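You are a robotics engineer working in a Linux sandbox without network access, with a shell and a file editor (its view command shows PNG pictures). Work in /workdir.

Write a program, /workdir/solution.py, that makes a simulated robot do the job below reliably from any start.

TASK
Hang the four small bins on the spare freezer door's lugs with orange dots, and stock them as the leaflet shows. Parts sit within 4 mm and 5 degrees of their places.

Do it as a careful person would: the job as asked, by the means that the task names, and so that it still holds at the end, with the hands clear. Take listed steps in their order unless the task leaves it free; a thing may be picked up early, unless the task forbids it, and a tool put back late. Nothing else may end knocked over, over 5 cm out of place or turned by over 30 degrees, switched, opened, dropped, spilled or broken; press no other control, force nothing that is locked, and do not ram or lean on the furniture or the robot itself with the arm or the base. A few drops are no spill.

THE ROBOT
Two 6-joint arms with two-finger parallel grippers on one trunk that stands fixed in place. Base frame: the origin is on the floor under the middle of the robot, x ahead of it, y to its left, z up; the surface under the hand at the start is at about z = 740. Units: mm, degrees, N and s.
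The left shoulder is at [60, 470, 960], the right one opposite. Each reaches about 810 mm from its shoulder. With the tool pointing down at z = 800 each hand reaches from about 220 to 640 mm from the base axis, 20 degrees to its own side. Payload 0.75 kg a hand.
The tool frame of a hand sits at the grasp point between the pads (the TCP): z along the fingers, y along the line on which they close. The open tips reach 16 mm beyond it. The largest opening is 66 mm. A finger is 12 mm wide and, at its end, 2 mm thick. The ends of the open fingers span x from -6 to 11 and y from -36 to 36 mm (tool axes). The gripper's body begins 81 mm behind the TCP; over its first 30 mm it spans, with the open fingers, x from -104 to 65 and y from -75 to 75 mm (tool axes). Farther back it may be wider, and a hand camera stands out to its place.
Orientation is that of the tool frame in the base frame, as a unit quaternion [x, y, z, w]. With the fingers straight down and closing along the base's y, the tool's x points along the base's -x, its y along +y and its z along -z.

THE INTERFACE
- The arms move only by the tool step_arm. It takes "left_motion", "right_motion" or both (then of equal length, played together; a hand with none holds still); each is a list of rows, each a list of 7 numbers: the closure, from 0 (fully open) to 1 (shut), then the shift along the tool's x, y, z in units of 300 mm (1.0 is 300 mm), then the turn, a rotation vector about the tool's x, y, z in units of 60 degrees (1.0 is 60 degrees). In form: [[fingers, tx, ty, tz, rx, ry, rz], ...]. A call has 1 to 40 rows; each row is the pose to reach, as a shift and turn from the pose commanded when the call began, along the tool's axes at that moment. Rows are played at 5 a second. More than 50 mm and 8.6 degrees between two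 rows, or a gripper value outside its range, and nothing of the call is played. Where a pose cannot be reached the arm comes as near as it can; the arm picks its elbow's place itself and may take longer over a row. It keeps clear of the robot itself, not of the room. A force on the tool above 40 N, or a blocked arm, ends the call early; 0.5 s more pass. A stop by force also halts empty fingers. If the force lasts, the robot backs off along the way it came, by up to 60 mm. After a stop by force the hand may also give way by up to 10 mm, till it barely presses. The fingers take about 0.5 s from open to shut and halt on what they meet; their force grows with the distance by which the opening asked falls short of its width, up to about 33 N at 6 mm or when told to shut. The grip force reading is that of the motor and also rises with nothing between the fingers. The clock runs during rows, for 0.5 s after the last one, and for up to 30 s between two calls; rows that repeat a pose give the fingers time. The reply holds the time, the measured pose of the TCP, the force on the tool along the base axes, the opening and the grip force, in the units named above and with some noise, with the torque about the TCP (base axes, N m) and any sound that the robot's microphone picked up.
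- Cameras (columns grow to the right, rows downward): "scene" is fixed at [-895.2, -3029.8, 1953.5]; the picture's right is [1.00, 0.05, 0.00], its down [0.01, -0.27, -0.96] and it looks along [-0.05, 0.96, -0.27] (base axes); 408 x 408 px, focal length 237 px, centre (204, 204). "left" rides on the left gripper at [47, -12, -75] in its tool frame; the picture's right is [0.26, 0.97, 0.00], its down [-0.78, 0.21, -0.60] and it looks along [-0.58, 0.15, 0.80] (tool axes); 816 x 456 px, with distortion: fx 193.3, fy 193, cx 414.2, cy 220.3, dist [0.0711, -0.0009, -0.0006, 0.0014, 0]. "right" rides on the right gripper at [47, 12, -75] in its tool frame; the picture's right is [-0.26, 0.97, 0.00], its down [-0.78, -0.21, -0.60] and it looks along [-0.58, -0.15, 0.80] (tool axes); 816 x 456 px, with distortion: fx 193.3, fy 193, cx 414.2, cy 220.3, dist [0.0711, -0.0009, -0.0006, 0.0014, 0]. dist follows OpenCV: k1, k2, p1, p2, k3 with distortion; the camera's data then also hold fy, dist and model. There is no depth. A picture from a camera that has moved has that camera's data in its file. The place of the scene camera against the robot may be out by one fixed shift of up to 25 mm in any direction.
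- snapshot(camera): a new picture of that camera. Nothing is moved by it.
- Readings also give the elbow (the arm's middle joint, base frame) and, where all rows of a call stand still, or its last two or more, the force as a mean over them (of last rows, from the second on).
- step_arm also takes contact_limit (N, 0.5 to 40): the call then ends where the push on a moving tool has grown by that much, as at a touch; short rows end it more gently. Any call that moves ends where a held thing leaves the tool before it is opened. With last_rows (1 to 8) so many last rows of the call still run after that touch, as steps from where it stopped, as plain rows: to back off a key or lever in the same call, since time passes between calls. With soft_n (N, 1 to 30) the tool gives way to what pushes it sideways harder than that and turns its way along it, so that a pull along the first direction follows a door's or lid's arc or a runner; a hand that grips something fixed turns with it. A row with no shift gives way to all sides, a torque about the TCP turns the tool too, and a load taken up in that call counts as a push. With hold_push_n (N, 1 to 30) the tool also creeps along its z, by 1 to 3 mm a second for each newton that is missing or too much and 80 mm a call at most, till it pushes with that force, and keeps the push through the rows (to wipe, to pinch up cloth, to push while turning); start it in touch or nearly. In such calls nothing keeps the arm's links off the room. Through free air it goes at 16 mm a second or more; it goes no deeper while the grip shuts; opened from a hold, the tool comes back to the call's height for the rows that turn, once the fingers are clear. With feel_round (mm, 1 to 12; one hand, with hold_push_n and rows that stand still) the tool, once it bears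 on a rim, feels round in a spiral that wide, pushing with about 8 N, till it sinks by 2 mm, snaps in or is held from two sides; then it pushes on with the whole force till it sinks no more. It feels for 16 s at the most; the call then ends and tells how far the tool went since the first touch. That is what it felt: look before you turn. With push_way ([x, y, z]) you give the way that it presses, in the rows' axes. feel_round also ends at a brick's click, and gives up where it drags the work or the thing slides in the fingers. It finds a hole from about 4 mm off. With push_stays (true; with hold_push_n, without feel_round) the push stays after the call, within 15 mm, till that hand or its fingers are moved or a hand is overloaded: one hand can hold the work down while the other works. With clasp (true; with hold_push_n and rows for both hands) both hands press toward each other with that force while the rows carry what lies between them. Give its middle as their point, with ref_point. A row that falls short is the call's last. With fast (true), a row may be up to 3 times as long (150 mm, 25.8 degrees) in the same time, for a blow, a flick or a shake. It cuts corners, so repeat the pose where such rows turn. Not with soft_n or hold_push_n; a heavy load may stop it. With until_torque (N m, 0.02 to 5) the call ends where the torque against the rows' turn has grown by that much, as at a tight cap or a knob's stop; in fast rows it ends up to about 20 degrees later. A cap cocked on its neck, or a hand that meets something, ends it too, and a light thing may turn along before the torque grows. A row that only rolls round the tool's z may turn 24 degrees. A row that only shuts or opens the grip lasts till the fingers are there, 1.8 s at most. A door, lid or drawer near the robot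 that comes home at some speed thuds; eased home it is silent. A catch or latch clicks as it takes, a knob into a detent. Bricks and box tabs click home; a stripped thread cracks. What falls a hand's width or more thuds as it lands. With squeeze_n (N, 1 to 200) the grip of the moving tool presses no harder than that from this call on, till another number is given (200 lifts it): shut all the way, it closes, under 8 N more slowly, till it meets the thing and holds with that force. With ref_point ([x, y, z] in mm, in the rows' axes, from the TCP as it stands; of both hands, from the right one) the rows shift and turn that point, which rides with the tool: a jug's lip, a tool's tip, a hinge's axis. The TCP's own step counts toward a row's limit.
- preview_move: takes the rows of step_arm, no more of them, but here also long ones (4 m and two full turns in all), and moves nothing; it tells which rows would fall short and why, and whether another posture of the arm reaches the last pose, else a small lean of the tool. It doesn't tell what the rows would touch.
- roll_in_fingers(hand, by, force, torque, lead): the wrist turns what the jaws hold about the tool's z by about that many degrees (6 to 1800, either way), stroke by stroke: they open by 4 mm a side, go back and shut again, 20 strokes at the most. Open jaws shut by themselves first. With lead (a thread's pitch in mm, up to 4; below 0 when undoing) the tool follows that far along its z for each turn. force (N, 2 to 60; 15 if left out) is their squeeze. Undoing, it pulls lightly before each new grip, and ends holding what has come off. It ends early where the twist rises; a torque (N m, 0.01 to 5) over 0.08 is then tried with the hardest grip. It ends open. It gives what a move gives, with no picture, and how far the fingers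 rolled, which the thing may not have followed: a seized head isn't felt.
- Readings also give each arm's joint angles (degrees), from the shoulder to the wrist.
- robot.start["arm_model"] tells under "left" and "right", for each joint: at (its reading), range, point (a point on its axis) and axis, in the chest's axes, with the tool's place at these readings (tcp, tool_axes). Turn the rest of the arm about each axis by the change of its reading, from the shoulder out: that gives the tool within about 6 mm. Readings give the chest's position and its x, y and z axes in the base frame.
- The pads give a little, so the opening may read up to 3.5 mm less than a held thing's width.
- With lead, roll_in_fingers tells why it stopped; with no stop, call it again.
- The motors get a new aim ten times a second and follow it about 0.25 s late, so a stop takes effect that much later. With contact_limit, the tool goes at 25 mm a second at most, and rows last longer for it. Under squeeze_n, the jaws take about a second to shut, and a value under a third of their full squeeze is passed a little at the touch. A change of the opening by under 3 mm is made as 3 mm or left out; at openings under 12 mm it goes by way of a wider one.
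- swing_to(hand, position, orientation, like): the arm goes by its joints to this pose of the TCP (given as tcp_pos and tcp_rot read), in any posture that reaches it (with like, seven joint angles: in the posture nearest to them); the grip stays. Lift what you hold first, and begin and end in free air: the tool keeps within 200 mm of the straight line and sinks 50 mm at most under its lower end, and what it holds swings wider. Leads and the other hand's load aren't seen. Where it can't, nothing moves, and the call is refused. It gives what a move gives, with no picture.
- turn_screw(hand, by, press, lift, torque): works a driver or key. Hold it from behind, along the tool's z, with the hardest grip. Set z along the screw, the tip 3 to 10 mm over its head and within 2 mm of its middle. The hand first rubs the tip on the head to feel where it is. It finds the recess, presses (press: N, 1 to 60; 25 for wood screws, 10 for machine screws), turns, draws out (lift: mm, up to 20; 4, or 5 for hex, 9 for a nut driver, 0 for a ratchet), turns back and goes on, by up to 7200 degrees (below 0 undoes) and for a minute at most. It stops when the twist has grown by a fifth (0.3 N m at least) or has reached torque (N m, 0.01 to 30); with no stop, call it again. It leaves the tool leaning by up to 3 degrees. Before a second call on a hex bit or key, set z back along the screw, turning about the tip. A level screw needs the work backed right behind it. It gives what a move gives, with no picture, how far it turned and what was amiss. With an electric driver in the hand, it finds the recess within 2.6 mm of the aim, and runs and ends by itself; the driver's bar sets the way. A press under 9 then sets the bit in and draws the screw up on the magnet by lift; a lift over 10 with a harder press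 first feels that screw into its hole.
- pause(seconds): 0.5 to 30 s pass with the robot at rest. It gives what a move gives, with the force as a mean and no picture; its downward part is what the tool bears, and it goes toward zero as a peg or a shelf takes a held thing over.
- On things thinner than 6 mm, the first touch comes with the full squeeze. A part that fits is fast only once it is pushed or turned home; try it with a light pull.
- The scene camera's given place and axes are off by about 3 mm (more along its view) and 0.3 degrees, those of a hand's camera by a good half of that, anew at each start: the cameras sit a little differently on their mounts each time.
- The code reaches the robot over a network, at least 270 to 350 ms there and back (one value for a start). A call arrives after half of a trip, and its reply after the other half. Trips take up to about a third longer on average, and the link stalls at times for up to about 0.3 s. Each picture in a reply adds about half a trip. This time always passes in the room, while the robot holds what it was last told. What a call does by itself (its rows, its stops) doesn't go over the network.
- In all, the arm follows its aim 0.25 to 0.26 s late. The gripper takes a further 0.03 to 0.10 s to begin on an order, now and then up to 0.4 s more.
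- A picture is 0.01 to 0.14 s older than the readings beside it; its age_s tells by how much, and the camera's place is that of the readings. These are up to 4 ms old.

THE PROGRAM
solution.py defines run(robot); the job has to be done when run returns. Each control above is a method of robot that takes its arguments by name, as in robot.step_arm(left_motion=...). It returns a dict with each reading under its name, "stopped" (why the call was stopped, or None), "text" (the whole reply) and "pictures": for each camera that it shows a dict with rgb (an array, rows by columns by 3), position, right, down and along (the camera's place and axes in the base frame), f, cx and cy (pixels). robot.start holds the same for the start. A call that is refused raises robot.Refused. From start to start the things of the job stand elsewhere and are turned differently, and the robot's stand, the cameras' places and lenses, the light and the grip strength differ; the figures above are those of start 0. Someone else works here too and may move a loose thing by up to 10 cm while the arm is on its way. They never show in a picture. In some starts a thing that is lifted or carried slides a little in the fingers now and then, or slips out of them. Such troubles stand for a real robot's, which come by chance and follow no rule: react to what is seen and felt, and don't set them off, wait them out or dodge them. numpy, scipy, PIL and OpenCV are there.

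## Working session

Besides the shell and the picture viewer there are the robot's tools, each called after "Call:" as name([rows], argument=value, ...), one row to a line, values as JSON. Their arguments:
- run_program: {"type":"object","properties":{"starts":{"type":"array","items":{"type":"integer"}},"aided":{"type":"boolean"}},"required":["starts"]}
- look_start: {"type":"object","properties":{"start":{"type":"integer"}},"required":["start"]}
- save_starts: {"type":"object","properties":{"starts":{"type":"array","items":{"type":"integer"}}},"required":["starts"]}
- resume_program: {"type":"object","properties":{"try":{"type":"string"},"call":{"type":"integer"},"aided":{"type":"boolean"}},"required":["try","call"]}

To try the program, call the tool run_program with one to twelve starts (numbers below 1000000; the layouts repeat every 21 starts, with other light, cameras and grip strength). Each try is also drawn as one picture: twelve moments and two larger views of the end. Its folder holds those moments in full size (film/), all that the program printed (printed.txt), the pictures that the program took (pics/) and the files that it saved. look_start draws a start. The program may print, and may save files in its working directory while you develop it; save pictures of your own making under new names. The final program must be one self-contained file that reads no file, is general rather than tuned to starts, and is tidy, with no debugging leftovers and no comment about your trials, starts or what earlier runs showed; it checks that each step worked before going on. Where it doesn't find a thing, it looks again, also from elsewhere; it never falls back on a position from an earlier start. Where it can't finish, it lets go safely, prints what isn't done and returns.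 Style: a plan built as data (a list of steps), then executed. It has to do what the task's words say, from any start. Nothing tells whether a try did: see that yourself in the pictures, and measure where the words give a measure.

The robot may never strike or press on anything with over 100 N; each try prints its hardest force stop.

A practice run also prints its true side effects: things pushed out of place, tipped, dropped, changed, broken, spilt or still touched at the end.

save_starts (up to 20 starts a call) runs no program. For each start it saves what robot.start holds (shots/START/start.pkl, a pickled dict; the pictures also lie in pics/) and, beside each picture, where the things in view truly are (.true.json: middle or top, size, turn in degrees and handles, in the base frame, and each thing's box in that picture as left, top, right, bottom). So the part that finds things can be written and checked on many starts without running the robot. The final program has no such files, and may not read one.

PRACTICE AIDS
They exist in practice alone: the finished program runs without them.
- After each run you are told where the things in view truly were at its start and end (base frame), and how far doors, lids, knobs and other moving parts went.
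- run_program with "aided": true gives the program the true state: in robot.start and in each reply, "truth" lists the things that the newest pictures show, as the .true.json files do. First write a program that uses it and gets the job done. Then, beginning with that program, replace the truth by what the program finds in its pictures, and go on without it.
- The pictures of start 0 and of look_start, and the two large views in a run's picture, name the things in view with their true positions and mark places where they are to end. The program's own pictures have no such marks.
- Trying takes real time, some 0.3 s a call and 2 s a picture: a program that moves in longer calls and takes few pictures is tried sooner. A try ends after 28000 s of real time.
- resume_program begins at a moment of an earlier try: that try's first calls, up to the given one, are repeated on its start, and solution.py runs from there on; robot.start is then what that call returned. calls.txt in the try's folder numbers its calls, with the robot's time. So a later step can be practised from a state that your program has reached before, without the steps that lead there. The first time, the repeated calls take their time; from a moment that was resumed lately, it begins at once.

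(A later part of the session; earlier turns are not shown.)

```bash
cd /workdir; cat src/h_grasp.py
```

```text
from g_arm import *

# ------------------------------------------------------------------ grasps

# The tool's pose on a thing as it is taken and once it is lifted, the openings to come and to go with,
# and how much room (mm) another grasp may have more before it is preferred.
Grasp = collections.namedtuple("Grasp", "pose lifted coming going cost")
# The poses through which a thing goes, where it comes to rest when let go, and the cost of that way.
Way = collections.namedtuple("Way", "poses rest cost")

BACK_OFF = shift(0, 0, -50)
LEAVING = np.array([shift(0, 0, -12), shift(0, 0, -25), BACK_OFF])
FINGERTIPS = np.vstack([apply(pose, spaced(a, b, 0.5, ends=True))
                        for pose in finger_poses(0) for a, b, _, _ in FINGER[0].edges()])
BIN_DEPTH = 1.5       # of a hung bin's origin in the door
HOOK_HEIGHT = 44.0    # of the lugs' middle over a hung bin's underside
FLOOR = 5.0           # of the goods over that underside
RAISED = 21.5         # from where it hangs, a bin's hooks pass between the lugs
DROOP = 1.0           # degrees by which a bin hangs from its one wall
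MOST_COCK = 15        # degrees between a pack and the fingers that a shallow grip keeps
RIM = (-35.9, 53.5)   # the inner side and the top of the front rim, from the middle of a bin's floor
SLOPE = 1.5           # degrees by which the floor of a hung bin falls toward its front
LEAN = 2.0            # mm by which a can's middle comes forward on that floor
SKID = 0.7            # mm that a pack skids inward as it stands up, for each degree of tilt beyond 13
HOVER = 8.0           # mm over the floor at which fine aim is taken


def bin_grasps(pitches):
    """By a side wall, between the hook and the front rim. The flatter the hand, the less deep its bite."""
    for side, pitch, roll in itertools.product((1, -1), pitches, (0, 180)):
        back, front = np.interp(pitch, (40, 55), (-0.5, 4)), np.interp(pitch, (40, 55), (-30, -30 if roll else -33))
        tool = aim((0, side * 86.8, 80), 0, pitch, roll)
        tool = shift(back - apply(tool, FINGER[0].corners)[:, 0].max(), 0, 0) @ tool
        while tool[2, 3] > 57 and FINGER[0].gap(apply(inv(tool), (front, 0, 60)) * [1, 0, 1] + [0, 6, 0]) > 1:
            tool = shift(0, 0, -0.25) @ tool
        drooped = shift(tool[:3, 3]) @ turn("x", -DROOP * side) @ shift(-tool[:3, 3]) @ tool
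        bite = BIN.size[2] - apply(tool, FINGERTIPS)[:, 2].min()
        yield Grasp(tool, drooped, 24, 12.5, 0.15 * abs(pitch - 35) + 0.3 * max(13 - bite, 0) ** 2 + 1.5 * (roll == 0))


def can_grasps():
    """Near the top: only the thin ends of the fingers fit between the cans in a bin."""
    for height, pitch, roll in itertools.product((76, 85, 93), range(0, 75, 5), (0, 180)):
        tool = aim((0, 0, height), 0, pitch, roll) @ shift(-3.5, 0, -9)
        yield Grasp(tool, tool, FULL_OPENING, 56, 0.02 * pitch + 1.5 * (roll > 0) + 0.012 * (height - 76) ** 2)


def pack_grip(shape, cock, bite, lean, offset, roll):
    """Tool pose and width across a pack's thin side, cocked by so many degrees, the far pad biting so deep.

    A cocked hand leans back from the pack, which the arms need to reach the door. The shallower
    the bite, the more of that lean the grip keeps.
    """
    depth, _, height = shape.size
    turned = turn("y", 180 - cock) @ turn("x", lean) @ turn("z", roll)
    lowest = min(apply(turned, [(-2, 0, 16), (9, 0, 16)]), key=lambda corner: corner[2])
    below = depth * np.tan(np.radians(cock)) + bite
    across = turn("y", -cock)[:3, 0]
    width = across @ [depth, 0, below]
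    return shift([-depth / 2, offset, height - below] + across * width / 2 - lowest) @ turned, width


def pack_grasps(shape, bites, offsets=(0,), step=5):
    leans = np.arange(-60, 61, step)
    for (cock, bite), lean, offset, roll in itertools.product(bites, leans, offsets, (90, -90)):
        tool, width = pack_grip(shape, cock, bite, lean, offset, roll)
        lifted, _ = pack_grip(shape, min(cock, MOST_COCK), bite, lean, offset, roll)
        yield Grasp(tool, lifted, min(width + 20, FULL_OPENING), shape.size[0] + 16,
                    0.02 * abs(lean) + 0.12 * abs(offset) + 30 / bite - 1 + max(cock - MOST_COCK, 0))


CARRYING = {BIN: list(bin_grasps((35, 40, 45, 50, 52.5, 55, 57.5, 60, 65))), CAN: list(can_grasps()),
            CARTON: list(pack_grasps(CARTON, [(15, 8)], (-10, -5, 0, 5, 10), 2.5)),
            BOX: list(pack_grasps(BOX, [(12, 10)], step=2.5))}
PASSING = {BIN: list(bin_grasps(range(15, 65, 5))), CAN: CARRYING[CAN],
           **{shape: list(pack_grasps(shape, [(0, 28), (0, 15), (15, 8), (25, 8)], step=10)) for shape in (CARTON, BOX)}}
UNHOOKING = {BIN: [grasp._replace(coming=grasp.going) for grasp in CARRYING[BIN]]}


def twins(shape, pose):
    """The poses at which a shape looks as it does at this one."""
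    return pose @ turn("z", np.arange(0, 360, shape.symmetry or 5))


def ways_in(shape, place, setbacks):
    """Ways into a place on the door.

    A pack goes in tilted and stands up when it is let go. A steep one lands too deep, and a carton is hard to
    draw back from there, so it goes in steeply only after setbacks.
    """
    if shape is BIN:
        stations = ((-50, RAISED), (-24, RAISED), (0, RAISED), (0, 0))
        return [Way([place @ shift(x, 0, z) for x, z in stations], place, 0)]
    if shape is CAN:
        stations = ((-60, 104), (0, 104), (0, 62), (0, HOVER), (0, 0))
        return [Way([place @ shift(x + LEAN, 0, z) @ twin for x, z in stations], place, 0)
                for twin in twins(CAN, np.eye(4))]
    ways, half = [], shape.size[0] / 2
    for tilt in range(11, np.clip(16 + 2 * setbacks, 18 if shape is CARTON else 22, 22)):
        best = -half - SKID * (tilt - 13)
        edge = max(best, RIM[0] + 0.7 + RIM[1] * np.tan(np.radians(tilt)))
        excess = edge - best
        stations = ((RIM[0] - 33, RIM[1] + 18, tilt + 8), (RIM[0] + 11, RIM[1] + 11, tilt + 8),
                    (RIM[0] + 4 + (RIM[1] - 24) * np.tan(np.radians(tilt + 6)), 24, tilt + 6),
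                    (edge + 1, HOVER, tilt + 1.5), (edge, 0, tilt))
        ways.append(Way([place @ shift(x, 0, z) @ turn("y", -angle) @ shift(half, 0, 0) for x, z, angle in stations],
                        place @ shift(excess, 0, 0),
                        0.15 * tilt + 0.5 * max(tilt - 13, 0) + excess * min(excess, 3)))
    return ways


def ways_down(shape, pose):
    return [Way([twin @ shift(0, 0, z) for z in (30, HOVER, 0)], twin, 0) for twin in twins(shape, pose)]


def shoves(toward, depth):
    """Tool poses, with costs, at which shut fingertips that reach so deep under the origin bear on it from one side."""
    for heading, pitch, roll in itertools.product(range(-50, 51, 10), range(25, 75, 5), (0, 90, 180, -90)):
        tool = aim((0, 0, 0), heading, pitch, roll)
        points = apply(tool, FINGERTIPS)
        lowest = points[points[:, 2].argmin()]
        below = points[points[:, 2] < lowest[2] + depth]
        touch = below[(below @ toward).argmax()]
        lead = (touch - lowest) @ toward
        if lead < 2.9 * depth and lowest @ tool[:3, 2] > 15:
            touch = np.r_[touch[:2], lowest[2] + depth] + max(4.5 - lead, 0) * toward
            yield shift(-touch) @ tool, 0.05 * pitch + 0.03 * abs(heading) + 1.5 * (lead / depth) ** 2 + (roll != 180)


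def presses(way):
    """Tool poses, with costs, at which the pads' ends bear on a top to draw it along a way.

    A flatter finger would slip, and one nearer to the middle would tip the thing.
    """
    for heading, pitch, behind in itertools.product(range(-50, 51, 10), (25, 30, 35, 40), (12, 8, 4)):
        tool = aim(-behind * way, heading, pitch, 180) @ shift(2, 0, -16)
        yield tool, 0.2 * max(pitch - 30, 0) + 1.5 * (12 - behind)
```

```bash
cd /workdir; sed -n 1,330p src/i_job.py
```

```text
from h_grasp import *

# --------------------------------------------------------------------- job

# Tool poses (x, y, z, heading, pitch, roll) that show the door's dots from many sides, and the table.
DOOR_LOOKS = {
    "left": [(380, 310, 970, 10, 25, 5), (390, 260, 1090, -55, 45, -85), (430, 240, 1110, -55, 30, -80),
             (450, 290, 990, -70, 30, -70), (440, 30, 1010, 5, 20, 50), (350, 30, 1040, -20, 20, 5),
             (300, 110, 1010, 0, 40, -15), (370, 120, 1090, 5, 70, 85), (500, 110, 960, 10, 60, 20)],
    "right": [(380, -120, 1030, 20, 30, 15), (320, -70, 980, -10, 25, -5), (400, 0, 1090, 25, 40, 35),
              (360, 100, 1080, 45, 40, 15), (460, -20, 1010, 45, 40, -25), (430, 10, 1090, 50, 30, 70),
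              (400, -60, 1080, 55, 20, 60), (440, -120, 1030, 85, 25, 80), (420, -200, 1000, 60, 55, 90)]}
TABLE_LOOKS = {
    "left": [(330, 170, 1000, -20, 20, 0), (420, 370, 990, -45, 30, -10), (320, 390, 990, -20, 20, 0)],
    "right": [(310, -30, 960, 20, 30, 0), (440, -150, 970, 55, 30, 20), (370, -170, 1040, 40, 20, 30),
              (280, -170, 1000, 40, 30, 15)]}
CLOSE_LOOKS = [(-85, 0, 25, 0, 45, 0), (-75, 55, 45, -30, 40, 0), (-75, -55, 45, 30, 40, 0)]    # from a thing's top
SIDESTEPS = [(0, 0, 0), (-20, 90, 30), (-20, -90, 30)]    # of all looks, while something is not found
PARKED = {"left": aim((300, 470, 1130), 0, 0), "right": aim((300, -470, 1130), 0, 0)}
FURNITURE = [block((330, 1000), (-900, 900), (690, TABLE + 14)), block((-200, 200), (-600, 600), (600, 850))]
UNSEEN = [block((590, 800), (-200, 450), (700, 1240)), block((300, 900), (-900, 1000), (700, TABLE + 135))]

# How far a thing may be from where it is thought to be: mm along and degrees about its own axes.
ON_TABLE = (6, 6, 0.7, 0.01, 0.01, 6)
ON_DOOR = (6, 5, 2, 0.7, 1.5, 5)
AT_FINGERS = (2, 2, 0.7, 0.3, 0.3, 2)
IN_BIN = (1, 0.5, 0.7)    # the height and the two tilts of goods that stand in a bin
IN_HAND = {BIN: (1.5, 0.3, 1.2, 0.8, 4, 0.7), CAN: (2, 0.5, 3, 2, 5, 2),
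           CARTON: (0.8, 1.5, 2, 3, 4, 1), BOX: (0.8, 1.5, 2, 3, 4, 1)}
ALLOWED = 4.0     # mm and degrees that a thing may be off its place
TOLERANCE = 2.4   # mm across the floor from which on goods are nudged nearer
PRESS = 8.0       # N beyond a thing's weight under which a fingertip drags it along
NUDGES, TRIES = 8, 14    # at most, for one thing and for one step

Move = collections.namedtuple("Move", "value arm thing pose grasp")
NO_MOVE = Move(-np.inf, None, None, None, None)
DETOUR = {BIN: 8.5, CAN: 5, CARTON: 4, BOX: 4}    # mm of room that setting it down on the way must gain


class Job:
    """What is known of the table and the door, and the skills that change them."""

    def __init__(self, robot, plan):
        self.wanted = collections.Counter(step.shape for step in plan)
        self.troubles = (Trouble, robot.Refused)
        self.arms = [Arm(robot, hand) for hand in ("left", "right")]
        self.door, self.levels, self.things = None, None, []
        self.span, self.grounds = (np.inf, -np.inf), []
        self.sure = False    # whether all things are where they are thought to be

    # ---- the room

    def screens(self, but=None):
        """The solids that may hide a thing."""
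        return ([solid.moved(self.door) for solid in DOOR_BODY]
                + [solid for thing in self.things if thing is not but and thing.shape is not BIN
                   for solid in thing.solids])

    def obstacles(self, arm, but=None):
        """The solids to keep off. Beyond the span of the job's things, clutter is assumed."""
        if not self.things:
            return FURNITURE + UNSEEN
        clutter = [block((330, 1000), ys, (TABLE, TABLE + height)) for margin, height in ((17, 78), (45, 135))
                   for ys in ((-900, self.span[0] - margin), (self.span[1] + margin, 1000))]
        return (FURNITURE + clutter + [solid.moved(self.door) for solid in DOOR_BODY + DOOR_PARTS]
                + [solid for thing in self.things if thing not in (but, arm.held) for solid in thing.solids])

    def leave(self, arm, goal):
        """Take an empty hand to a pose high over the table."""
        solids = self.obstacles(arm)
        if arm.tool[2, 3] < TABLE + 180:
            arm.rise(solids + UNSEEN[1:])
        arm.travel(goal, solids)

    def take_turn(self, arm=None):
        """Park the arms but this one."""
        for other in self.arms:
            if other is not arm and norm(other.tool[:3, 3] - PARKED[other.hand][:3, 3]) > 40:
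                self.leave(other, PARKED[other.hand])

    def is_free(self, arm, goal):
        """Whether an empty hand reaches a pose and has room there."""
        joints = arm.calibration.joints(goal)
        return joint_room(joints) > 0 and arm.clearance(joints, self.obstacles(arm), arm.skin()) > 12

    def tour(self, arm, looks, sidestep):
        """Pictures from those of the looks that are free."""
        self.take_turn(arm)
        views = []
        for look in looks:
            goal = aim(np.add(look[:3], sidestep), *look[3:])
            if self.is_free(arm, goal):
                self.leave(arm, goal)
                if arm.closure < 1:
                    arm.grip(0)
                views.append(arm.look())
        return views

    def calibrate(self, arm):
        """Find the door, calibrate an arm on it, and return the pictures taken."""
        views = []
        for sidestep in SIDESTEPS:
            views += self.tour(arm, DOOR_LOOKS[arm.hand] + TABLE_LOOKS[arm.hand], sidestep)
            with contextlib.suppress(Trouble):
                self.door, self.levels = arm.calibration.settle(views, self.door)
                return views
        raise Trouble(f"the {arm.hand} camera does not find the door's orange dots")

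    def survey(self):
        self.find([view for arm in self.arms for view in self.calibrate(arm)])
        if not self.sure:
            self.review()
        self.note_grounds()

    def note_grounds(self):
        """Take the ground under and between the bins, and that of the goods, to be flat: its outline and height."""
        for shapes in [BIN], [CAN, CARTON, BOX]:
            things = [thing for thing in self.things if thing.shape in shapes]
            height = np.median([thing.pose[2, 3] for thing in things] or TABLE)
            points = [apply(thing.pose, thing.shape.skin) * [1, 1, 0] + z * UP
                      for thing in things if abs(thing.pose[2, 3] - height) < 2 for z in (TABLE - 9, TABLE + 120)]
            self.grounds += [(Solid(np.vstack(points)), height)] if points else []

    def find(self, views):
        """Find the loose things anew in the pictures."""
        before, self.things = self.things, [thing for thing in self.things if thing.step]
        for shape, count in (self.wanted - collections.Counter(thing.shape for thing in self.things)).items():
            poses = [thing.pose for thing in before if thing.shape is shape and not thing.step]
            poses = [pose for pose in poses if pose[2, 3] < TABLE + 8]
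            poses += guesses(shape, views, self.screens(), count + 5)
            fits = [Fit(shape, pose, best_views(views, apply(pose, shape.coat[:, :3]), self.screens()),
                        (8, 8, 3, 0.01, 0.01, 8), self.screens()) for pose in poses]
            for fit in sorted(fits, key=lambda fit: -fit.edges * fit.colour):
                others = [solid for thing in self.things for solid in thing.solids]
                inner = apply(fit.pose, shape.skin - 1.5 * unit(shape.skin - shape.middle[:3, 3]))
                if count and fit.edges > 0.6 and least_gap(inner, others) > -0.7:
                    self.things.append(Thing(shape, fit.pose))
                    count -= 1
        for thing in self.things:
            ys = apply(thing.pose, thing.shape.skin)[:, 1]
            self.span = min(self.span[0], ys.min()), max(self.span[1], ys.max())
        self.sure = len(self.things) == self.wanted.total()

    def review(self):
        """Look over the table again, from more and more places until all things are found."""
        views = []
        for sidestep in SIDESTEPS:
            views += [view for arm in self.arms for view in self.tour(arm, TABLE_LOOKS[arm.hand], sidestep)]
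            self.find(views)
            if self.sure:
                return
        self.sure = True

    def standing(self, thing):
        """The pose of goods that stand on their bin's floor, where they were last seen."""
        middle = shift((self.place_of(thing.step) @ thing.shape.middle)[:3, 3] - self.miss(thing))
        return middle @ turn("y", -SLOPE) @ turn("z", heading_of(thing.pose)) @ inv(thing.shape.middle)

    def measure(self, arm, thing, spread, views=(), least=0.45):
        """Look at a thing from where the arm is, note its pose, and return how far that has changed."""
        views, shape, pivot = views or [arm.look()], thing.shape, None
        if thing is arm.held:
            thing.pose, shape = arm.tool @ arm.hold, shape.gripped
            pivot = thing.pose @ shift(apply(inv(arm.hold), PADS))
        elif thing.step and shape is not BIN:
            thing.pose, spread = self.standing(thing), spread[:2] + IN_BIN + spread[5:]
        spread = np.multiply(spread, [1] * 5 + [bool(shape.symmetry) or 0.01])
        fit = Fit(shape, thing.pose, views, spread, self.screens(thing), pivot)
        if fit.edges < 0.6 or shape.apart(thing.pose, fit.pose) > 3:
            wider = Fit(shape, thing.pose, views, 2.5 * spread, self.screens(thing), pivot)
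            fit = wider if wider.edges > fit.edges + 0.06 else fit
        if fit.edges < least:
            raise Trouble(f"the {shape.name} is not where it should be")
        change, thing.pose = shape.apart(thing.pose, fit.pose), fit.pose
        thing.seen = thing is not arm.held
        if thing is arm.held:
            arm.hold = inv(arm.tool) @ fit.pose
        return change

    def glance(self, *arguments, **options):
        """Measure a thing if it shows well enough, and else keep to what is known."""
        try:
            return self.measure(*arguments, **options)
        except Trouble:
            return 0.0

    def inspect(self, thing):
        """Look for a thing on the door from more and more sides. If it is not there, it is lost."""
        top, views = apply(thing.pose, thing.shape.size * UP), []
        for arm in sorted(self.arms, key=lambda arm: norm(arm.tool[:3, 3] - top)):
            views += self.tour(arm, CLOSE_LOOKS, top)
            with contextlib.suppress(Trouble):
                if views:
                    self.measure(arm, thing, ON_DOOR, views)
                    return
        self.things.remove(thing)
        raise Trouble(f"the {thing.shape.name} is not on the door")

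    # ---- choosing

    def best_way(self, arm, solids, hold, opening, ways):
        """The value of the roomiest way for a thing held so, and that way."""
        tools = np.array([way.poses[::-1] for way in ways]) @ inv(hold)
        value, index = arm.easiest(np.concatenate([tools, tools[:, :1] @ LEAVING], axis=1),
                                   np.array([way.cost for way in ways]), solids, opening, -3 if arm.held else 0)
        return value, None if index is None else ways[index]

    def endings(self, thing, grasps, ways):
        """The arms and grasps with which a thing can go one of the ways, best first."""
        found = []
        for arm in self.arms:
            solids = self.obstacles(arm, thing)
            for grasp in grasps[thing.shape]:
                value, way = self.best_way(arm, solids, inv(grasp.lifted), grasp.going, ways)
                if way:
                    found.append((value - grasp.cost, arm, grasp, way))
        return sorted(found, key=lambda ending: -ending[0])

    def best_move(self, thing, poses, endings, worth=-np.inf):
        """The best move, if it beats that worth, that takes a thing from one of the poses to one of the endings."""
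        best, poses = NO_MOVE, np.vstack([twins(thing.shape, pose) for pose in poses])
        solids = {arm: self.obstacles(arm, thing) for arm in self.arms}
        lift, least = (0, -0.5) if thing.step else (25, 2.5)
        for value, arm, grasp, way in endings:
            if value <= worth:
                break
            tools = poses @ grasp.pose
            swing = abs(arm.calibration.joints(tools) - arm.calibration.joints(way.poses[0] @ grasp.pose))
            ease, index = arm.easiest(np.stack([tools, tools @ BACK_OFF, shift(0, 0, lift) @ tools], axis=1),
                                      0.012 * np.nansum(swing, axis=1), solids[arm], grasp.coming, least)
            if value + 0.8 * (ease - AMPLE) > worth:
                worth = value + 0.8 * (ease - AMPLE)
                best = Move(worth, arm, thing, poses[index], grasp)
        return best

    def staging_poses(self, thing):
        """Free poses on the flat ground that things have stood on."""
        others = [solid for other in self.things if other is not thing for solid in other.solids]
        turns = turn("z", (0, -20, 20, -40, -60) if thing.shape.symmetry else (0,))
        poses = []
        for ground, height in self.grounds:
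            xs, ys, _ = map(np.arange, ground.corners.min(axis=0), ground.corners.max(axis=0), (14, 24, 1))
            poses += [pose for x, y in itertools.product(xs, ys) for pose in shift(x, y, height) @ turns
                      if ground.gap(apply(pose, thing.shape.skin)).max() < 3
                      and least_gap(apply(pose, thing.shape.skin), others, 13) > 12]
        return poses

    def choose(self, things, ways):
        """A move of one of the things toward its place, and the ways for that move.

        A thing that is awkward to take straight there is first set down where it is easier to take.
        """
        endings = self.endings(things[0], CARRYING, ways)
        best = max((self.best_move(thing, [thing.pose], endings) for thing in things), key=lambda move: move.value)
        worth, chosen, detour = best.value, ways, DETOUR[things[0].shape]
        for thing in things if endings and worth < endings[0][0] - detour else ():
            poses = self.staging_poses(thing)
            for _ in range(4):
                later = self.best_move(thing, poses, endings, worth + detour) if poses else NO_MOVE
                if later is NO_MOVE:
                    break
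                down = ways_down(thing.shape, later.pose)
                move = self.best_move(thing, [thing.pose], self.endings(thing, PASSING, down), worth)
                both = min(later.value - detour, move.value) - 0.1 * (AMPLE - move.value)
                if both > worth:
                    best, worth, chosen = move, both, down
                poses = [pose for pose in poses if thing.shape.apart(pose, later.pose) > 50]
        if best is NO_MOVE:
            raise Trouble(f"no arm can bring a {things[0].shape.name} to its place")
        return best, chosen

    # ---- handling

    def pick(self, move, lift):
        arm, thing, grasp = move.arm, move.thing, move.grasp
        self.take_turn(arm)
        thing.pose, arm.grasp = move.pose, grasp
        arm.grip(grasp.coming)
        start, views = thing.pose @ grasp.pose @ BACK_OFF, []
        level = thing.shape is BIN and grasp.pose[2, 0] < 0    # a camera level with the rim sees little of its depth
        for height in (45, 0) if level and self.is_free(arm, shift(0, 0, 45) @ start) else (0,):
            arm.travel(shift(0, 0, height) @ start, self.obstacles(arm))
            views.append(arm.look())
        if self.measure(arm, thing, ON_DOOR if thing.step else ON_TABLE, views) > 8:
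            raise Trouble(f"the {thing.shape.name} has moved")
        arm.settle(thing.pose @ grasp.pose @ BACK_OFF, tolerance=2)
        arm.glide(thing.pose @ grasp.pose)
        if thing.shape is not BIN:
            self.glance(arm, thing, AT_FINGERS)
        arm.settle(thing.pose @ grasp.pose, heights=0.7)
        arm.grip(0, thing.shape.squeeze, rows=7)
        if not arm.grips(thing.shape):
            raise Trouble(f"the fingers missed the {thing.shape.name}")
        if thing.shape is BIN:
            self.measure(arm, thing, AT_FINGERS)
        arm.held, arm.hold = thing, inv(arm.tool) @ thing.pose @ grasp.pose @ inv(grasp.lifted)
        if not thing.step:
            thing.home = thing.pose
        arm.load = -thing.shape.weight * UP
        arm.withdraw(shift(0, 0, lift) @ arm.tool, 6)
        self.measure(arm, thing, IN_HAND[thing.shape])

    def way_for(self, arm, ways):
        """The best of the ways for the thing as it now sits in the hand."""
        _, way = self.best_way(arm, self.obstacles(arm), arm.hold, arm.grasp.going, ways)
        if not way:
            raise Trouble(f"the {arm.held.shape.name} sits badly in the fingers")
        return way

    def carry(self, arm, ways):
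        """Bring the held thing to the start of a way, and return that way."""
        arm.rise(self.obstacles(arm))
        for _ in range(3):
            way = self.way_for(arm, ways)
            arm.travel(way.poses[0] @ inv(arm.hold), self.obstacles(arm))
            if self.measure(arm, arm.held, IN_HAND[arm.held.shape]) < 3:
                return way
        raise Trouble(f"the {arm.held.shape.name} keeps sliding in the fingers")

    def steer(self, arm, pose, tolerance=1.0, speed=8):
        """Bring the held thing to a pose."""
        goal = pose @ inv(arm.hold)
        arm.glide(goal, speed=speed)
        arm.settle(goal, arm.hold[:3, 3], tolerance)

    def set_down(self, arm, way, ways=()):
        """Take fine aim just over the floor, where nothing holds the arm back; lower the thing until it lands well."""
        thing, offset = arm.held, -0.5 * UP
        ways = [other for other in ways if abs(heading_of(inv(other.poses[-1]) @ way.poses[-1])) < 1]
        for pose in way.poses[1:-2]:
```

```bash
cd /workdir; sed -n 331,620p src/i_job.py; cat dev/build.py; cat dev/base.py dev/spy.py dev/full.py
```

```text
            self.steer(arm, pose, 1.8)
        for count in range(6):
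            arm.load = -thing.shape.weight * UP
            self.steer(arm, way.poses[-2], 1.5)
            if thing.step:
                if self.glance(arm, thing, IN_HAND[thing.shape]) > 1.5:
                    way = self.way_for(arm, ways)
                self.steer(arm, way.poses[-2], 0.9)
            arm.glide(shift(offset) @ way.poses[-1] @ inv(arm.hold), speed=4, free=False)
            arm.bear(0 * UP)
            if thing.step:
                self.glance(arm, thing, IN_HAND[thing.shape])
            miss = (way.poses[-1] - arm.tool @ arm.hold)[:3, 3]
            if norm(miss * [0.6, 1, 0.5]) < (1.5 + 0.2 * count if thing.step else 4):
                break
            offset = np.clip(offset + 0.6 * miss, -3, 3)
        if abs(miss[2]) > 8:
            raise Trouble(f"the {thing.shape.name} does not go down")
        self.let_go(arm, way.rest)

    def hang(self, arm, place):
        """Lead the bin in by the corner that is held, feel for the rib, push it home and lower it."""
        side = np.sign(inv(arm.hold)[1, 3])

        def pose(near, far, across=0.0, height=RAISED):
            yaw = np.degrees(np.arctan2(side * (far - near), 176))
            return place @ shift((near + far) / 2 + 36, side * across, height) @ turn("z", yaw) @ shift(-36, 0, 0)

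        def push(*poses):
            arm.glide(*(pose @ inv(arm.hold) for pose in poses), speed=5, free=False)
            if (inv(poses[-1]) @ arm.tool @ arm.hold)[0, 3] < -8:
                raise Trouble("the bin catches on the door")

        self.steer(arm, pose(-39, -50, -3))
        push(pose(-26, -38, -3), pose(-26, -38, 3))
        push(pose(-20, -20, 2))
        push(pose(-5, -5))
        self.glance(arm, arm.held, IN_HAND[BIN])
        self.steer(arm, pose(-3, -3))
        push(pose(1.5, 2.5))
        push(pose(1.5, 2.5, 0, -2))
        arm.bear(0 * UP)
        self.let_go(arm, place)

    def let_go(self, arm, rest):
        thing = arm.held
        wider = [opening for opening in arm.grasp.going + np.array([3, 6]) if opening <= FULL_OPENING
                 and arm.clearance(arm.joints, self.obstacles(arm), hand_skin(opening)) > 2]
        arm.grip(max(wider, default=arm.grasp.going), rows=5)
        arm.held, thing.pose = None, rest
        arm.withdraw(arm.tool @ BACK_OFF, 8)
        self.check(arm, thing)

    def check(self, arm, thing):
        """See where a thing has come to rest, and its neighbours too."""
        views = [arm.look()]
        self.measure(arm, thing, ON_DOOR if thing.step else ON_TABLE, views)
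        for other in self.things:
            if other is not thing and other.shape is thing.shape and norm((other.pose - thing.pose)[:3, 3]) < 100:
                self.glance(arm, other, AT_FINGERS, views, least=0.7)

    def clear_hands(self):
        """Back out of a trouble, and put what is held down on the table."""
        for arm in self.arms:
            if arm.held:
                arm.grip(0, arm.held.shape.squeeze, rows=7)
                arm.held.step = None
                arm.held = arm.held if arm.grips(arm.held.shape) else None
            arm.load = (-arm.held.shape.weight if arm.held else 0) * UP
            if arm.trail and not arm.held and arm.grasp:
                arm.grip(arm.grasp.going)
            arm.retrace()
            if arm.held:
                thing = arm.held
                arm.rise(self.obstacles(arm))
                self.glance(arm, thing, IN_HAND[thing.shape])
                way = self.way_for(arm, [
                    way._replace(cost=0.01 * norm(pose[:3, 3] - thing.pose[:3, 3]) + 5 * (pose is thing.home))
                    for pose in [thing.home] + self.staging_poses(thing) for way in ways_down(thing.shape, pose)])
                arm.travel(way.poses[0] @ inv(arm.hold), self.obstacles(arm))
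                self.set_down(arm, way)

    # ---- the steps

    def place_of(self, step):
        height = LUG_HEIGHTS[self.levels[step.column][step.level]] - HOOK_HEIGHT
        place = self.door @ shift(BIN_DEPTH, COLUMNS[step.column], height)
        if step.shape is BIN:
            return place
        holder = min((thing.pose for thing in self.things if thing.shape is BIN),
                     key=lambda pose: norm(pose[:3, 3] - place[:3, 3]))
        return place @ shift(0, step.across + np.clip(0.6 * (inv(place) @ holder)[1, 3], -1.5, 1.5), FLOOR)

    def bring(self, step, setbacks):
        """Take a loose thing to the step's place, or nearer to it."""
        if not self.sure:
            self.review()
        place = self.place_of(step)
        ways = ways_in(step.shape, place, setbacks)
        loose = [thing for thing in self.things if thing.shape is step.shape and not thing.step]
        if not loose:
            raise Trouble(f"no loose {step.shape.name} is in sight")
        move, chosen = self.choose(loose, ways)
        self.pick(move, 25)
        way = self.carry(move.arm, chosen)
        move.thing.step = step if chosen is ways else None
        if move.thing.step and step.shape is BIN:
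            self.hang(move.arm, place)
        else:
            self.set_down(move.arm, way, chosen)

    def miss(self, thing):
        """The level shift that would bring a thing's middle to its place."""
        return ((self.place_of(thing.step) - thing.pose) @ thing.shape.middle)[:3, 3] * [1, 1, 0]

    def askew(self, thing):
        """The turn, in degrees, that would square a pack with its place."""
        return thing.shape.symmetry and (heading_of(inv(thing.pose) @ self.place_of(thing.step)) + 90) % 180 - 90

    def wants_nudge(self, thing):
        error = max(norm(self.miss(thing)), 0.75 * abs(self.askew(thing)))
        return thing.nudges < NUDGES and error > TOLERANCE + 0.2 * thing.nudges

    def reach_for(self, thing, spot, touches, away, stroke):
        """Bring shut fingertips to a spot beside the middle of a thing's top; return the arm and its pose there."""
        def at_spot():
            return shift(apply(thing.pose, thing.shape.size * UP) + spot)

        tools, costs = map(np.array, zip(*touches))
        solids, touching = self.obstacles(self.arms[0]), at_spot() @ tools
        runs = np.stack([touching, shift(1.4 * min(norm(self.miss(thing)), 5) * stroke) @ touching,
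                         shift(away) @ touching, shift(away) @ touching @ BACK_OFF], axis=1)
        free = [least_gap(apply(run[-1], hand_skin(FULL_OPENING)), solids) > 4 for run in runs]
        _, index, arm = max(((*arm.easiest(runs[free], costs[free], self.obstacles(arm, thing), 0, 1, 21), arm)
                             for arm in self.arms), key=lambda choice: choice[0])
        if index is None:
            raise Trouble(f"no fingertip reaches the {thing.shape.name}")
        self.take_turn(arm)
        arm.grasp = None
        arm.grip(0)
        arm.travel(runs[free][index, -1], solids)
        arm.grip(FULL_OPENING, rows=5)
        self.measure(arm, thing, ON_DOOR)
        goal, thing.seen = at_spot() @ tools[free][index], False
        arm.grip(0, rows=5)
        arm.glide(shift(away) @ goal)
        arm.settle(shift(away) @ goal, TIPS, 1.2, heights=0.7)
        arm.glide(goal, speed=3, free=False)
        return arm, goal

    def shove(self, thing, way):
        """Push a thing along and square: inward low on its front, else with a slanting finger on its top's edge."""
        toward, reach = way, thing.shape.size[0] / 2
        if thing.shape.symmetry:
            axis = abs(way @ thing.pose[:3, :2]).argmax()
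            toward = unit(thing.pose[:3, axis] * [1, 1, 0]) * np.sign(way @ thing.pose[:3, axis])
            reach = thing.shape.size[axis] / 2
        depth, away, stroke = 2.5, 7 * UP, 0.3 * toward - 0.25 * UP
        if toward[0] > 0.7:
            depth, away, stroke = thing.shape.size[2] - RIM[1] - 6, -6 * toward, 0.7 * toward
        arm, goal = self.reach_for(thing, -reach * toward, shoves(toward, depth), away, stroke)
        for _ in range(8):
            left, askew = self.miss(thing) @ toward, self.askew(thing)
            left = max(left, min(abs(askew) - 1, left + 2.5))
            if left < 1:
                break
            goal = shift(min(left, 4) * stroke) @ goal
            arm.glide(shift(np.clip(4 * askew, -9, 9) * np.cross(toward, UP)) @ goal, speed=3, free=False)
            self.measure(arm, thing, AT_FINGERS)
            thing.seen = False
        return arm, away

    def drag(self, thing, way):
        """Draw a thing along under the fingertips."""
        arm, _ = self.reach_for(thing, -UP, presses(way), 7 * UP, way)
        move, press = self.miss(thing), PRESS + thing.shape.weight + min(thing.nudges, 4)
        if move @ way > 1.5:
            arm.draw(move + thing.slack * way, press, 0.2 * (press + thing.shape.weight))
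            thing.pose = shift(0.7 * move) @ thing.pose
        return arm, 7 * UP

    def nudge(self, thing):
        """Move goods that stand off their place. Cartons are too low for the pads to reach their tops."""
        miss = self.miss(thing)
        depth_first = norm(miss) < TOLERANCE or thing.shape is CARTON and abs(miss[0]) > 2
        way = unit(np.array([miss[0] + 1, 0, 0]) if depth_first else miss)
        shoved = way[0] > 0.7 or thing.shape is CARTON or abs(self.askew(thing)) > 3
        thing.nudges += 1
        arm, away = (self.shove if shoved else self.drag)(thing, way)
        arm.glide(shift(1.4 * away) @ arm.tool, speed=4)
        arm.withdraw(arm.tool @ BACK_OFF, 10)
        arm.grip(FULL_OPENING, rows=5)
        self.check(arm, thing)
        thing.slack = np.clip(thing.slack + min(self.miss(thing) @ way, 2.5), 0, 5)

    def rehang(self, thing):
        """Lift a bin that hangs badly off its lugs and hang it again, unless it is stocked."""
        place = self.place_of(thing.step)
        if any(other is not thing and norm(other.pose[:3, 3] - place[:3, 3]) < 80 for other in self.things):
            return False
        move = self.best_move(thing, [thing.pose], self.endings(thing, UNHOOKING, [Way([place], place, 0)]))
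        if move is not NO_MOVE:
            self.pick(move, RAISED + place[2, 3] - thing.pose[2, 3])
            self.hang(move.arm, place)
        return move is not NO_MOVE

    def error(self, step):
        """How far the step's thing was seen from its place, in mm or degrees; and that thing."""
        for thing in self.things:
            if thing.step is step:
                place = self.place_of(step)
                if step.shape is BIN:    # at its right height, the ribs and lugs leave it no play to speak of
                    place = place @ shift(np.clip((inv(place) @ thing.pose)[:3, 3], (-2.5, -4, 0), (2.5, 4, 0)))
                    return step.shape.apart(thing.pose, place), thing
                return max(norm(self.miss(thing)), abs(self.askew(thing))), thing
        return np.inf, None

    def perform(self, step):
        """Work on a step until a look shows that it is done."""
        setbacks = collections.Counter()
        for _ in range(TRIES):
            try:
                self.clear_hands()
                error, thing = self.error(step)
                if not thing:
                    self.bring(step, setbacks.total())
                elif not thing.seen:
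                    self.inspect(thing)
                elif step.shape is BIN:
                    if error < ALLOWED or not self.rehang(thing):
                        break
                elif self.wants_nudge(thing):
                    self.nudge(thing)
                else:
                    break
            except self.troubles as trouble:
                print(f"To {step.words}: {trouble}.")
                self.sure = False
                setbacks[str(trouble)] += 1
                if setbacks[str(trouble)] > 3:
                    break
        if self.error(step)[0] > ALLOWED * (1.5 if step.shape is BIN else 3):
            raise Trouble(f"could not {step.words}")

    def finish(self):
        """Leave both hands empty, open and clear."""
        with contextlib.suppress(*self.troubles):
            self.clear_hands()
        for arm in self.arms:
            if not arm.held:
                with contextlib.suppress(*self.troubles):
                    self.leave(arm, PARKED[arm.hand])
                    arm.grip(FULL_OPENING)


LEFT, RIGHT = LOWER, UPPER = 0, 1
Step = collections.namedtuple("Step", "words shape column level across")
PLAN = [
    Step("hang the lower left bin", BIN, LEFT, LOWER, 0),
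    Step("hang the lower right bin", BIN, RIGHT, LOWER, 0),
    Step("stand the left can in the lower left bin", CAN, LEFT, LOWER, 56.5),
    Step("stand the middle can in the lower left bin", CAN, LEFT, LOWER, 0),
    Step("stand the right can in the lower left bin", CAN, LEFT, LOWER, -56.5),
    Step("stand the left carton in the lower right bin", CARTON, RIGHT, LOWER, 42),
    Step("stand the right carton in the lower right bin", CARTON, RIGHT, LOWER, -42),
    Step("hang the upper left bin", BIN, LEFT, UPPER, 0),
    Step("hang the upper right bin", BIN, RIGHT, UPPER, 0),
    Step("stand the box in the upper left bin", BOX, LEFT, UPPER, 0),
]


def run(robot):
    job = Job(robot, PLAN)
    try:
        job.survey()
        for count, step in enumerate(PLAN):
            job.perform(step)
            for earlier in PLAN[:count]:
                job.perform(earlier)
    except job.troubles as trouble:
        print(f"Giving up: {trouble}.")
    job.finish()
    undone = [step.words for step in PLAN if job.error(step)[0] > ALLOWED]
    print("Not done: " + "; ".join(undone) + "." if undone else "All bins are hung and stocked.")
import sys,re
out=[]
for f in sys.argv[1:]:
    t=open(f).read()
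    t=re.sub(r'^from [a-z]_\w+ import \*\n\n*','',t,flags=re.M)
    out.append(t.strip('\n'))
open('/workdir/solution.py','w').write('\n\n\n'.join(out)+'\n')
import pickle,time
np.set_printoptions(suppress=True,precision=1,linewidth=170)
def known(robot):
    arms={h:Arm(robot,h) for h in ('left','right')}
    for s in (0,2,3,6,10,12,15,19):
        st,cv=pickle.load(open('/workdir/dev/calv.pkl','rb'))[s]
        if np.allclose(st,robot.start['left_tcp_pos'],atol=1.0):
            for h,a in arms.items(): a.calibration.adopt(cv[h][0]); a.calibration.white=cv[h][1]
            return arms,shift(626,166 if s==10 else 116,740),s
    raise SystemExit('unknown start')
NAMES={'small door bin':BIN,'peach nectar can':CAN,'lemon ice carton':CARTON,'freeze pop box':BOX}
def true_things(truth):
    out=[]
    for t in truth or []:
        if t['name'] in NAMES:
            sh=NAMES[t['name']]; th=Thing(sh,shift(t['centre'])@turn('z',t['yaw']+90)@shift(0,0,-sh.size[2]/2)); th.raw=t; out.append(th)
    return out
def peek(robot,a,shape,near,tag=''):
    sn=robot.snapshot(camera=a.hand); LOG.append((tag,a.hand,a.opening,sn['pictures'][a.hand],sn['truth']))
    ts=[t for t in true_things(sn['truth']) if t.shape is shape]
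    if not ts: print(tag,'unseen'); return None
    t=min(ts,key=lambda t:norm(t.pose[:3,3]-near[:3,3])); r=t.raw
    print(tag,r['centre'],r['yaw'],r['tilt'],{k:v for k,v in r.items() if k not in('name','centre','yaw','tilt','size','foot_top_z')},'want',apply(near,shape.middle[:3,3]),'open',a.opening); return t
LOG=[]
def cocked(shape,al,be,off,flip,extra=8):
    d,w,H=shape.size; h=d*np.tan(np.radians(al))+extra; op=d*np.cos(np.radians(al))+h*np.sin(np.radians(al))
    R=turn('y',180-al)@turn('x',be)@turn('z',flip); c=turn('y',-al)[:3,0]
    return shift(np.array([-d/2,off,H-h])+c*op/2-16*R[:3,2])@R,op
DOOR=DOOR_BODY+DOOR_PARTS
import traceback,builtins
LOGF=open('log.txt','w')
def print(*a): builtins.print(*a,file=LOGF,flush=True)
LIMIT=3000; PEEK=True; MEAS=[]; SNAPS=[]
class Spy:
    def __init__(s,r): s.r=r; s.start=r.start; s.Refused=r.Refused; s.truth=r.start.get('truth'); s.t=0; s.n=0; s.pic=None; s.prev=None
    job=None; told=set()
    def watch(s,truth):
        if not s.job or not truth or not s.job.things: return
        held=[a.held for a in s.job.arms if a.held]
        for t in true_things(truth):
            c=np.array(t.raw['centre'])+GAUGE; ds=[norm(apply(u.pose,u.shape.middle[:3,3])-c) for u in s.job.things if u.shape is t.shape]+[norm(apply(a.tool@a.hold,a.held.shape.middle[:3,3])-c) for a in s.job.arms if a.held]
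            if ds and min(ds)>9 and s.job.door is not None and (key:=tuple(c//3)) not in s.told and not s.told.add(key): print('   WATCH',s.n,t.shape.name,c-GAUGE,t.raw['yaw'],t.raw['tilt'],f'{min(ds):.0f}')
    def __getattr__(s,k):
        f=getattr(s.r,k)
        def call(**kw):
            if s.t>LIMIT: raise TimeoutError
            x=f(**kw); s.t=x.get('t',s.t); s.n+=1
            if k=='snapshot': s.truth=x.get('truth'); s.pic=x['pictures'][kw['camera']]; SNAPS.append(dict(n=s.n,hand=kw['camera'],pic=packpic(s.pic),truth=s.truth,reply={a:b for a,b in x.items() if a not in('pictures','truth')},prev=s.prev))
            else: s.prev={a:b for a,b in x.items() if a not in('pictures','truth')}
            if k=='snapshot': s.watch(x.get('truth'))
            if x.get('stopped'): print('   STOP',k,x['stopped'])
            snd=[l for l in x.get('text','').split('\n') if not l.startswith(('t:','left_','right_','chest','taken','left joints allow','right joints allow'))]
            if snd: print('   TEXT',s.n,snd)
            return x
        return call
GAUGE=np.zeros(3)
def terr(truth,thing):
    ts=[t for t in true_things(truth) if t.shape is thing.shape]
    if not ts: return None,'unseen'
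    m=apply(thing.pose,thing.shape.middle[:3,3])-GAUGE; t=min(ts,key=lambda t:norm(np.array(t.raw['centre'])-m)); r=t.raw
    sym=thing.shape.symmetry; dy=((heading_of(thing.pose)-r['yaw']-90+sym/2)%sym-sym/2) if sym else 0
    return t,f"true{np.array(r['centre'],float)} yaw{(r['yaw']+180)%180-90:.0f} tilt{r['tilt']}/{r['foot_top_z'][1]-r['foot_top_z'][0]-thing.shape.size[2]:.0f} err{m-r['centre']} dyaw{dy:.1f} tilt{tilt_of(thing.pose):.1f}"
def caldict(a): return {k:v for k,v in a.calibration.__dict__.items() if k!='placed'}
def packpic(p): return dict(p,rgb=cv2.imencode('.png',p['rgb'])[1])
def instrument(spy):
    f0=Fit.__init__; FITS=[]
    def finit(self,*a,**k): f0(self,*a,**k); FITS[:]=FITS[-1:]+[self]
    Fit.__init__=finit
    m0=Job.measure
    def measure(self,arm,thing,spread,*a,**k):
        import sys
        tag=sys._getframe(1+(sys._getframe(1).f_code.co_name=='glance')).f_code.co_name+('-nb' if 'least' in k else ''); guess=arm.tool@arm.hold if thing is arm.held else thing.pose; fit=None
        try:
            r=m0(self,arm,thing,spread,*a,**k); fit=[f for f in FITS if f.pose is thing.pose][0]; return r
        finally:
            print(f' {spy.n} {tag}',terr(spy.truth,thing)[1],f'e{fit.edges:.2f} c{fit.colour:.2f} n{fit.seen:.0f}' if fit else 'FAILED',f'op{arm.opening}',f'd{r:.1f}' if fit else '')
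            MEAS.append(dict(n=spy.n,tag=tag,hand=arm.hand,opening=arm.opening,pic=SNAPS[-1]['pic'],truth=spy.truth,shape=thing.shape.name,guess=guess,pose=thing.pose,held=thing is arm.held,spread=spread,cal=caldict(arm),door=self.door,others=[(t.shape.name,t.pose) for t in self.things if t is not thing]))
    Job.measure=measure
    s0=Arm.settle
    def settle(self,goal,*a,**k):
        n=spy.n; r=s0(self,goal,*a,**k)
        if spy.n-n>2 or r>1.5: print(f'   settle {spy.n-n} tries miss {r:.1f}',self.tool[:3,3]-goal[:3,3],'bias',self.bias)
        return r
    Arm.settle=settle
    t0=Arm.route
    def route(self,goal,solids,margin):
        t=time.time(); p=t0(self,goal,solids,margin)
        if p is None or margin<24 or time.time()-t>2: print(f'   route m{margin}',None if p is None else len(p),f'{time.time()-t:.1f}s')
        return p
    Arm.route=route
    p0=Job.pick
    def pick(self,m,*a,**k):
        g=m.grasp.pose; print(f'  move {m.arm.hand} v{m.value:.1f} from{(m.pose[:3,3]-GAUGE)[:2].round()} hd{heading_of(m.pose):.0f} tcp{g[:3,3].round()} z{g[:3,2].round(2)} x{g[:3,0].round(1)}'); return p0(self,m,*a,**k)
    Job.pick=pick
    n0=Job.find
    def find(self,views):
        dd=[x['centre'] for s in SNAPS for x in s['truth'] or [] if x['name']=='spare freezer door']
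        if dd and not GAUGE.any(): GAUGE[:]=self.door[:3,3]-[dd[0][0]-59,dd[0][1],740]; print('gauge',GAUGE,'door',dd[0],'levels',self.levels.tolist())
        t=time.time(); n0(self,views); print(' find',len(views),'views',len(self.things),f'things {time.time()-t:.0f}s')
        seen={tuple(x['centre']):x for s in SNAPS[-len(views):] for x in s['truth'] or [] if x['name'] in NAMES}
        for th in self.things:
            if not th.step:
                u,txt=terr(list(seen.values()),th)
                if u is None or th.shape.apart(th.pose,shift(GAUGE)@u.pose)>2: print('   ',th.shape.name,txt)
    Job.find=find
    g0=Arm.grip
    def grip(self,opening,*a,**k):
        import sys
        th=self.held; pk=PEEK and th and th.step and th.shape is not BIN and sys._getframe(1).f_code.co_name=='let_go'
        def show(tag): sn=spy.snapshot(camera=self.hand); u=Thing(th.shape,self.tool@self.hold); print('   ',tag,terr(sn['truth'],u)[1],f'j3 {self.joints[2]:.0f}')
        if pk: show('down')
        g0(self,opening,*a,**k)
        if pk: show('open')
    Arm.grip=grip
    q0=Job.perform
    def perform(self,step):
        n=spy.n
        if self.error(step)[0]>=9: print('#',step.words,f't{spy.t:.0f} call{spy.n}')
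        q0(self,step)
        if spy.n>n: STATES[spy.n]=freeze(self)
    Job.perform=perform
    j0=Job.__init__
    def init(self,*a): j0(self,*a); spy.job=self
    Job.__init__=init
STATES={}
def freeze(job):
    return pickle.dumps(dict(gauge=GAUGE,door=job.door,levels=job.levels,span=job.span,grounds=[(g.corners,h) for g,h in job.grounds],things=[(t.shape.name,t.pose,t.home,PLAN.index(t.step) if t.step else None) for t in job.things],
      arms=[({k:v for k,v in a.__dict__.items() if k in('joints','opening','closure','command','bias','drag','read_tool')},caldict(a)) for a in job.arms]))
def thaw(spy,run,call):
    d=pickle.loads(pickle.load(open(f'/workdir/runs/{run}/states.pkl','rb'))[call]); SH={s.name:s for s in (BIN,CAN,CARTON,BOX)}
    spy.start=dict(pickle.load(open('/workdir/shots/0/start.pkl','rb'))); job=Job(spy,PLAN); spy.n=call; GAUGE[:]=d['gauge']
    job.grounds=[(Solid(c),h) for c,h in d.get('grounds',[])]
    for k in 'door','levels','span': setattr(job,k,d[k])
    for n,p,h,s in d['things']: t=Thing(SH[n],p); t.home=h; t.step=None if s is None else PLAN[s]; job.things.append(t)
    for a,(x,c) in zip(job.arms,d['arms']): a.__dict__.update(x); a.calibration.__dict__.update(c); a.calibration.adopt(a.calibration.values)
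    if not job.grounds:
        th=job.things; job.things=[Thing(t.shape,t.home) for t in th]
        st=pickle.load(open(f'/workdir/runs/{run}/snaps.pkl','rb'))[0]; job.things=true_things(st['truth'])
        for t in job.things: t.pose=shift(GAUGE)@t.pose
        job.note_grounds(); job.things=th
    job.sure=True; return job
def dump(spy):
    pickle.dump(MEAS,open('meas.pkl','wb')); pickle.dump(STATES,open('states.pkl','wb'))
    pickle.dump((dict(spy.r.start,pictures={h:packpic(p) for h,p in spy.r.start['pictures'].items()}),SNAPS),open('snaps.pkl','wb'))
def known_job(robot):
    spy=Spy(robot); instrument(spy); job=Job(spy,PLAN); arms,job.door,s=known(spy); job.arms=list(arms.values()); spy.job=job; job.levels=np.array([[0,4],[1,5]])
    job.things=true_things(robot.start['truth']); ys=np.concatenate([apply(t.pose,t.shape.skin)[:,1] for t in job.things]); job.span=ys.min(),ys.max(); job.sure=True; job.note_grounds()
    return spy,job
_e0=Arm.easiest
_d0=Arm.draw
def _draw(self,move,press,pull):
    a=apply(self.tool,TIPS); n=self.robot.n; _d0(self,move,press,pull); print('   draw',move,f'press{press:.0f} calls{self.robot.n-n} made',apply(self.tool,TIPS)-a)
Arm.draw=_draw
def _easy(self,runs,costs,solids,opening,least,*a):
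    import sys
    r=_e0(self,runs,costs,solids,opening,least,*a)
    if opening==0 and r[1] is not None: print('  shove',self.hand,f'v{r[0]:.1f} cost{costs[r[1]]:.1f} z',runs[r[1],0,:3,2].round(2),'x',runs[r[1],0,:3,0].round(1),'stroke',runs[r[1],1,:3,3]-runs[r[1],0,:3,3])
    return r
Arm.easiest=_easy
real_run=run
def run(robot):
    spy=Spy(robot); instrument(spy)
    try: real_run(spy)
    except Exception: builtins.print(traceback.format_exc()[-300:]); print(traceback.format_exc())
    print('end t',spy.t,'door',None if spy.job.door is None else spy.job.door[:3,3],spy.job.levels.tolist(),[round(spy.job.error(s)[0],1) for s in PLAN]); dump(spy)
```

```bash
cd /workdir; grep -h " pick " runs/04[6-9]_start*/log.txt | grep -v FAILED | awk '{for(i=1;i<=NF;i++){if($i~/^e[0-9]\.[0-9]+$/)e=substr($i,2); if($i~/^op/)op=substr($i,3)}; print e, op}' | sort -n | head -40; echo; grep -h " pick " runs/04[6-9]_start*/log.txt | wc -l; awk 'length>120{print FILENAME": "FNR": "length}' src/*.py; python3 -m pyflakes solution.py 2>&1 | head; which pyflakes flake8 pylint
```

```text
0.46 24.2
0.48 2.2
0.51 2.3
0.52 2.3
0.53 2.2
0.53 2.2
0.54 2.2
0.54 2.4
0.55 2.2
0.55 2.2
0.56 2.3
0.56 2.4
0.57 12.4
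0.57 2.1
0.57 2.2
0.57 2.2
0.57 2.5
0.58 2.2
0.59 2.4
0.59 2.4
0.60 2.1
0.60 2.2
0.60 2.4
0.60 2.5
0.60 2.5
0.60 2.5
0.60 2.5
0.61 2.2
0.61 2.3
0.61 2.3
0.61 2.3
0.61 2.4
0.61 2.4
0.61 2.4
0.62 2.2
0.62 2.2
0.62 2.2
0.62 2.3
0.62 2.4
0.62 2.6

1355
src/h_grasp.py: 76: 121
python3.13: No module named pyflakeswhich: no pyflakes in (/usr/local/sbin:/usr/local/bin:/usr/sbin:/usr/bin:/sbin:/bin)
which: no flake8 in (/usr/local/sbin:/usr/local/bin:/usr/sbin:/usr/bin:/sbin:/bin)
which: no pylint in (/usr/local/sbin:/usr/local/bin:/usr/sbin:/usr/bin:/sbin:/bin)
```

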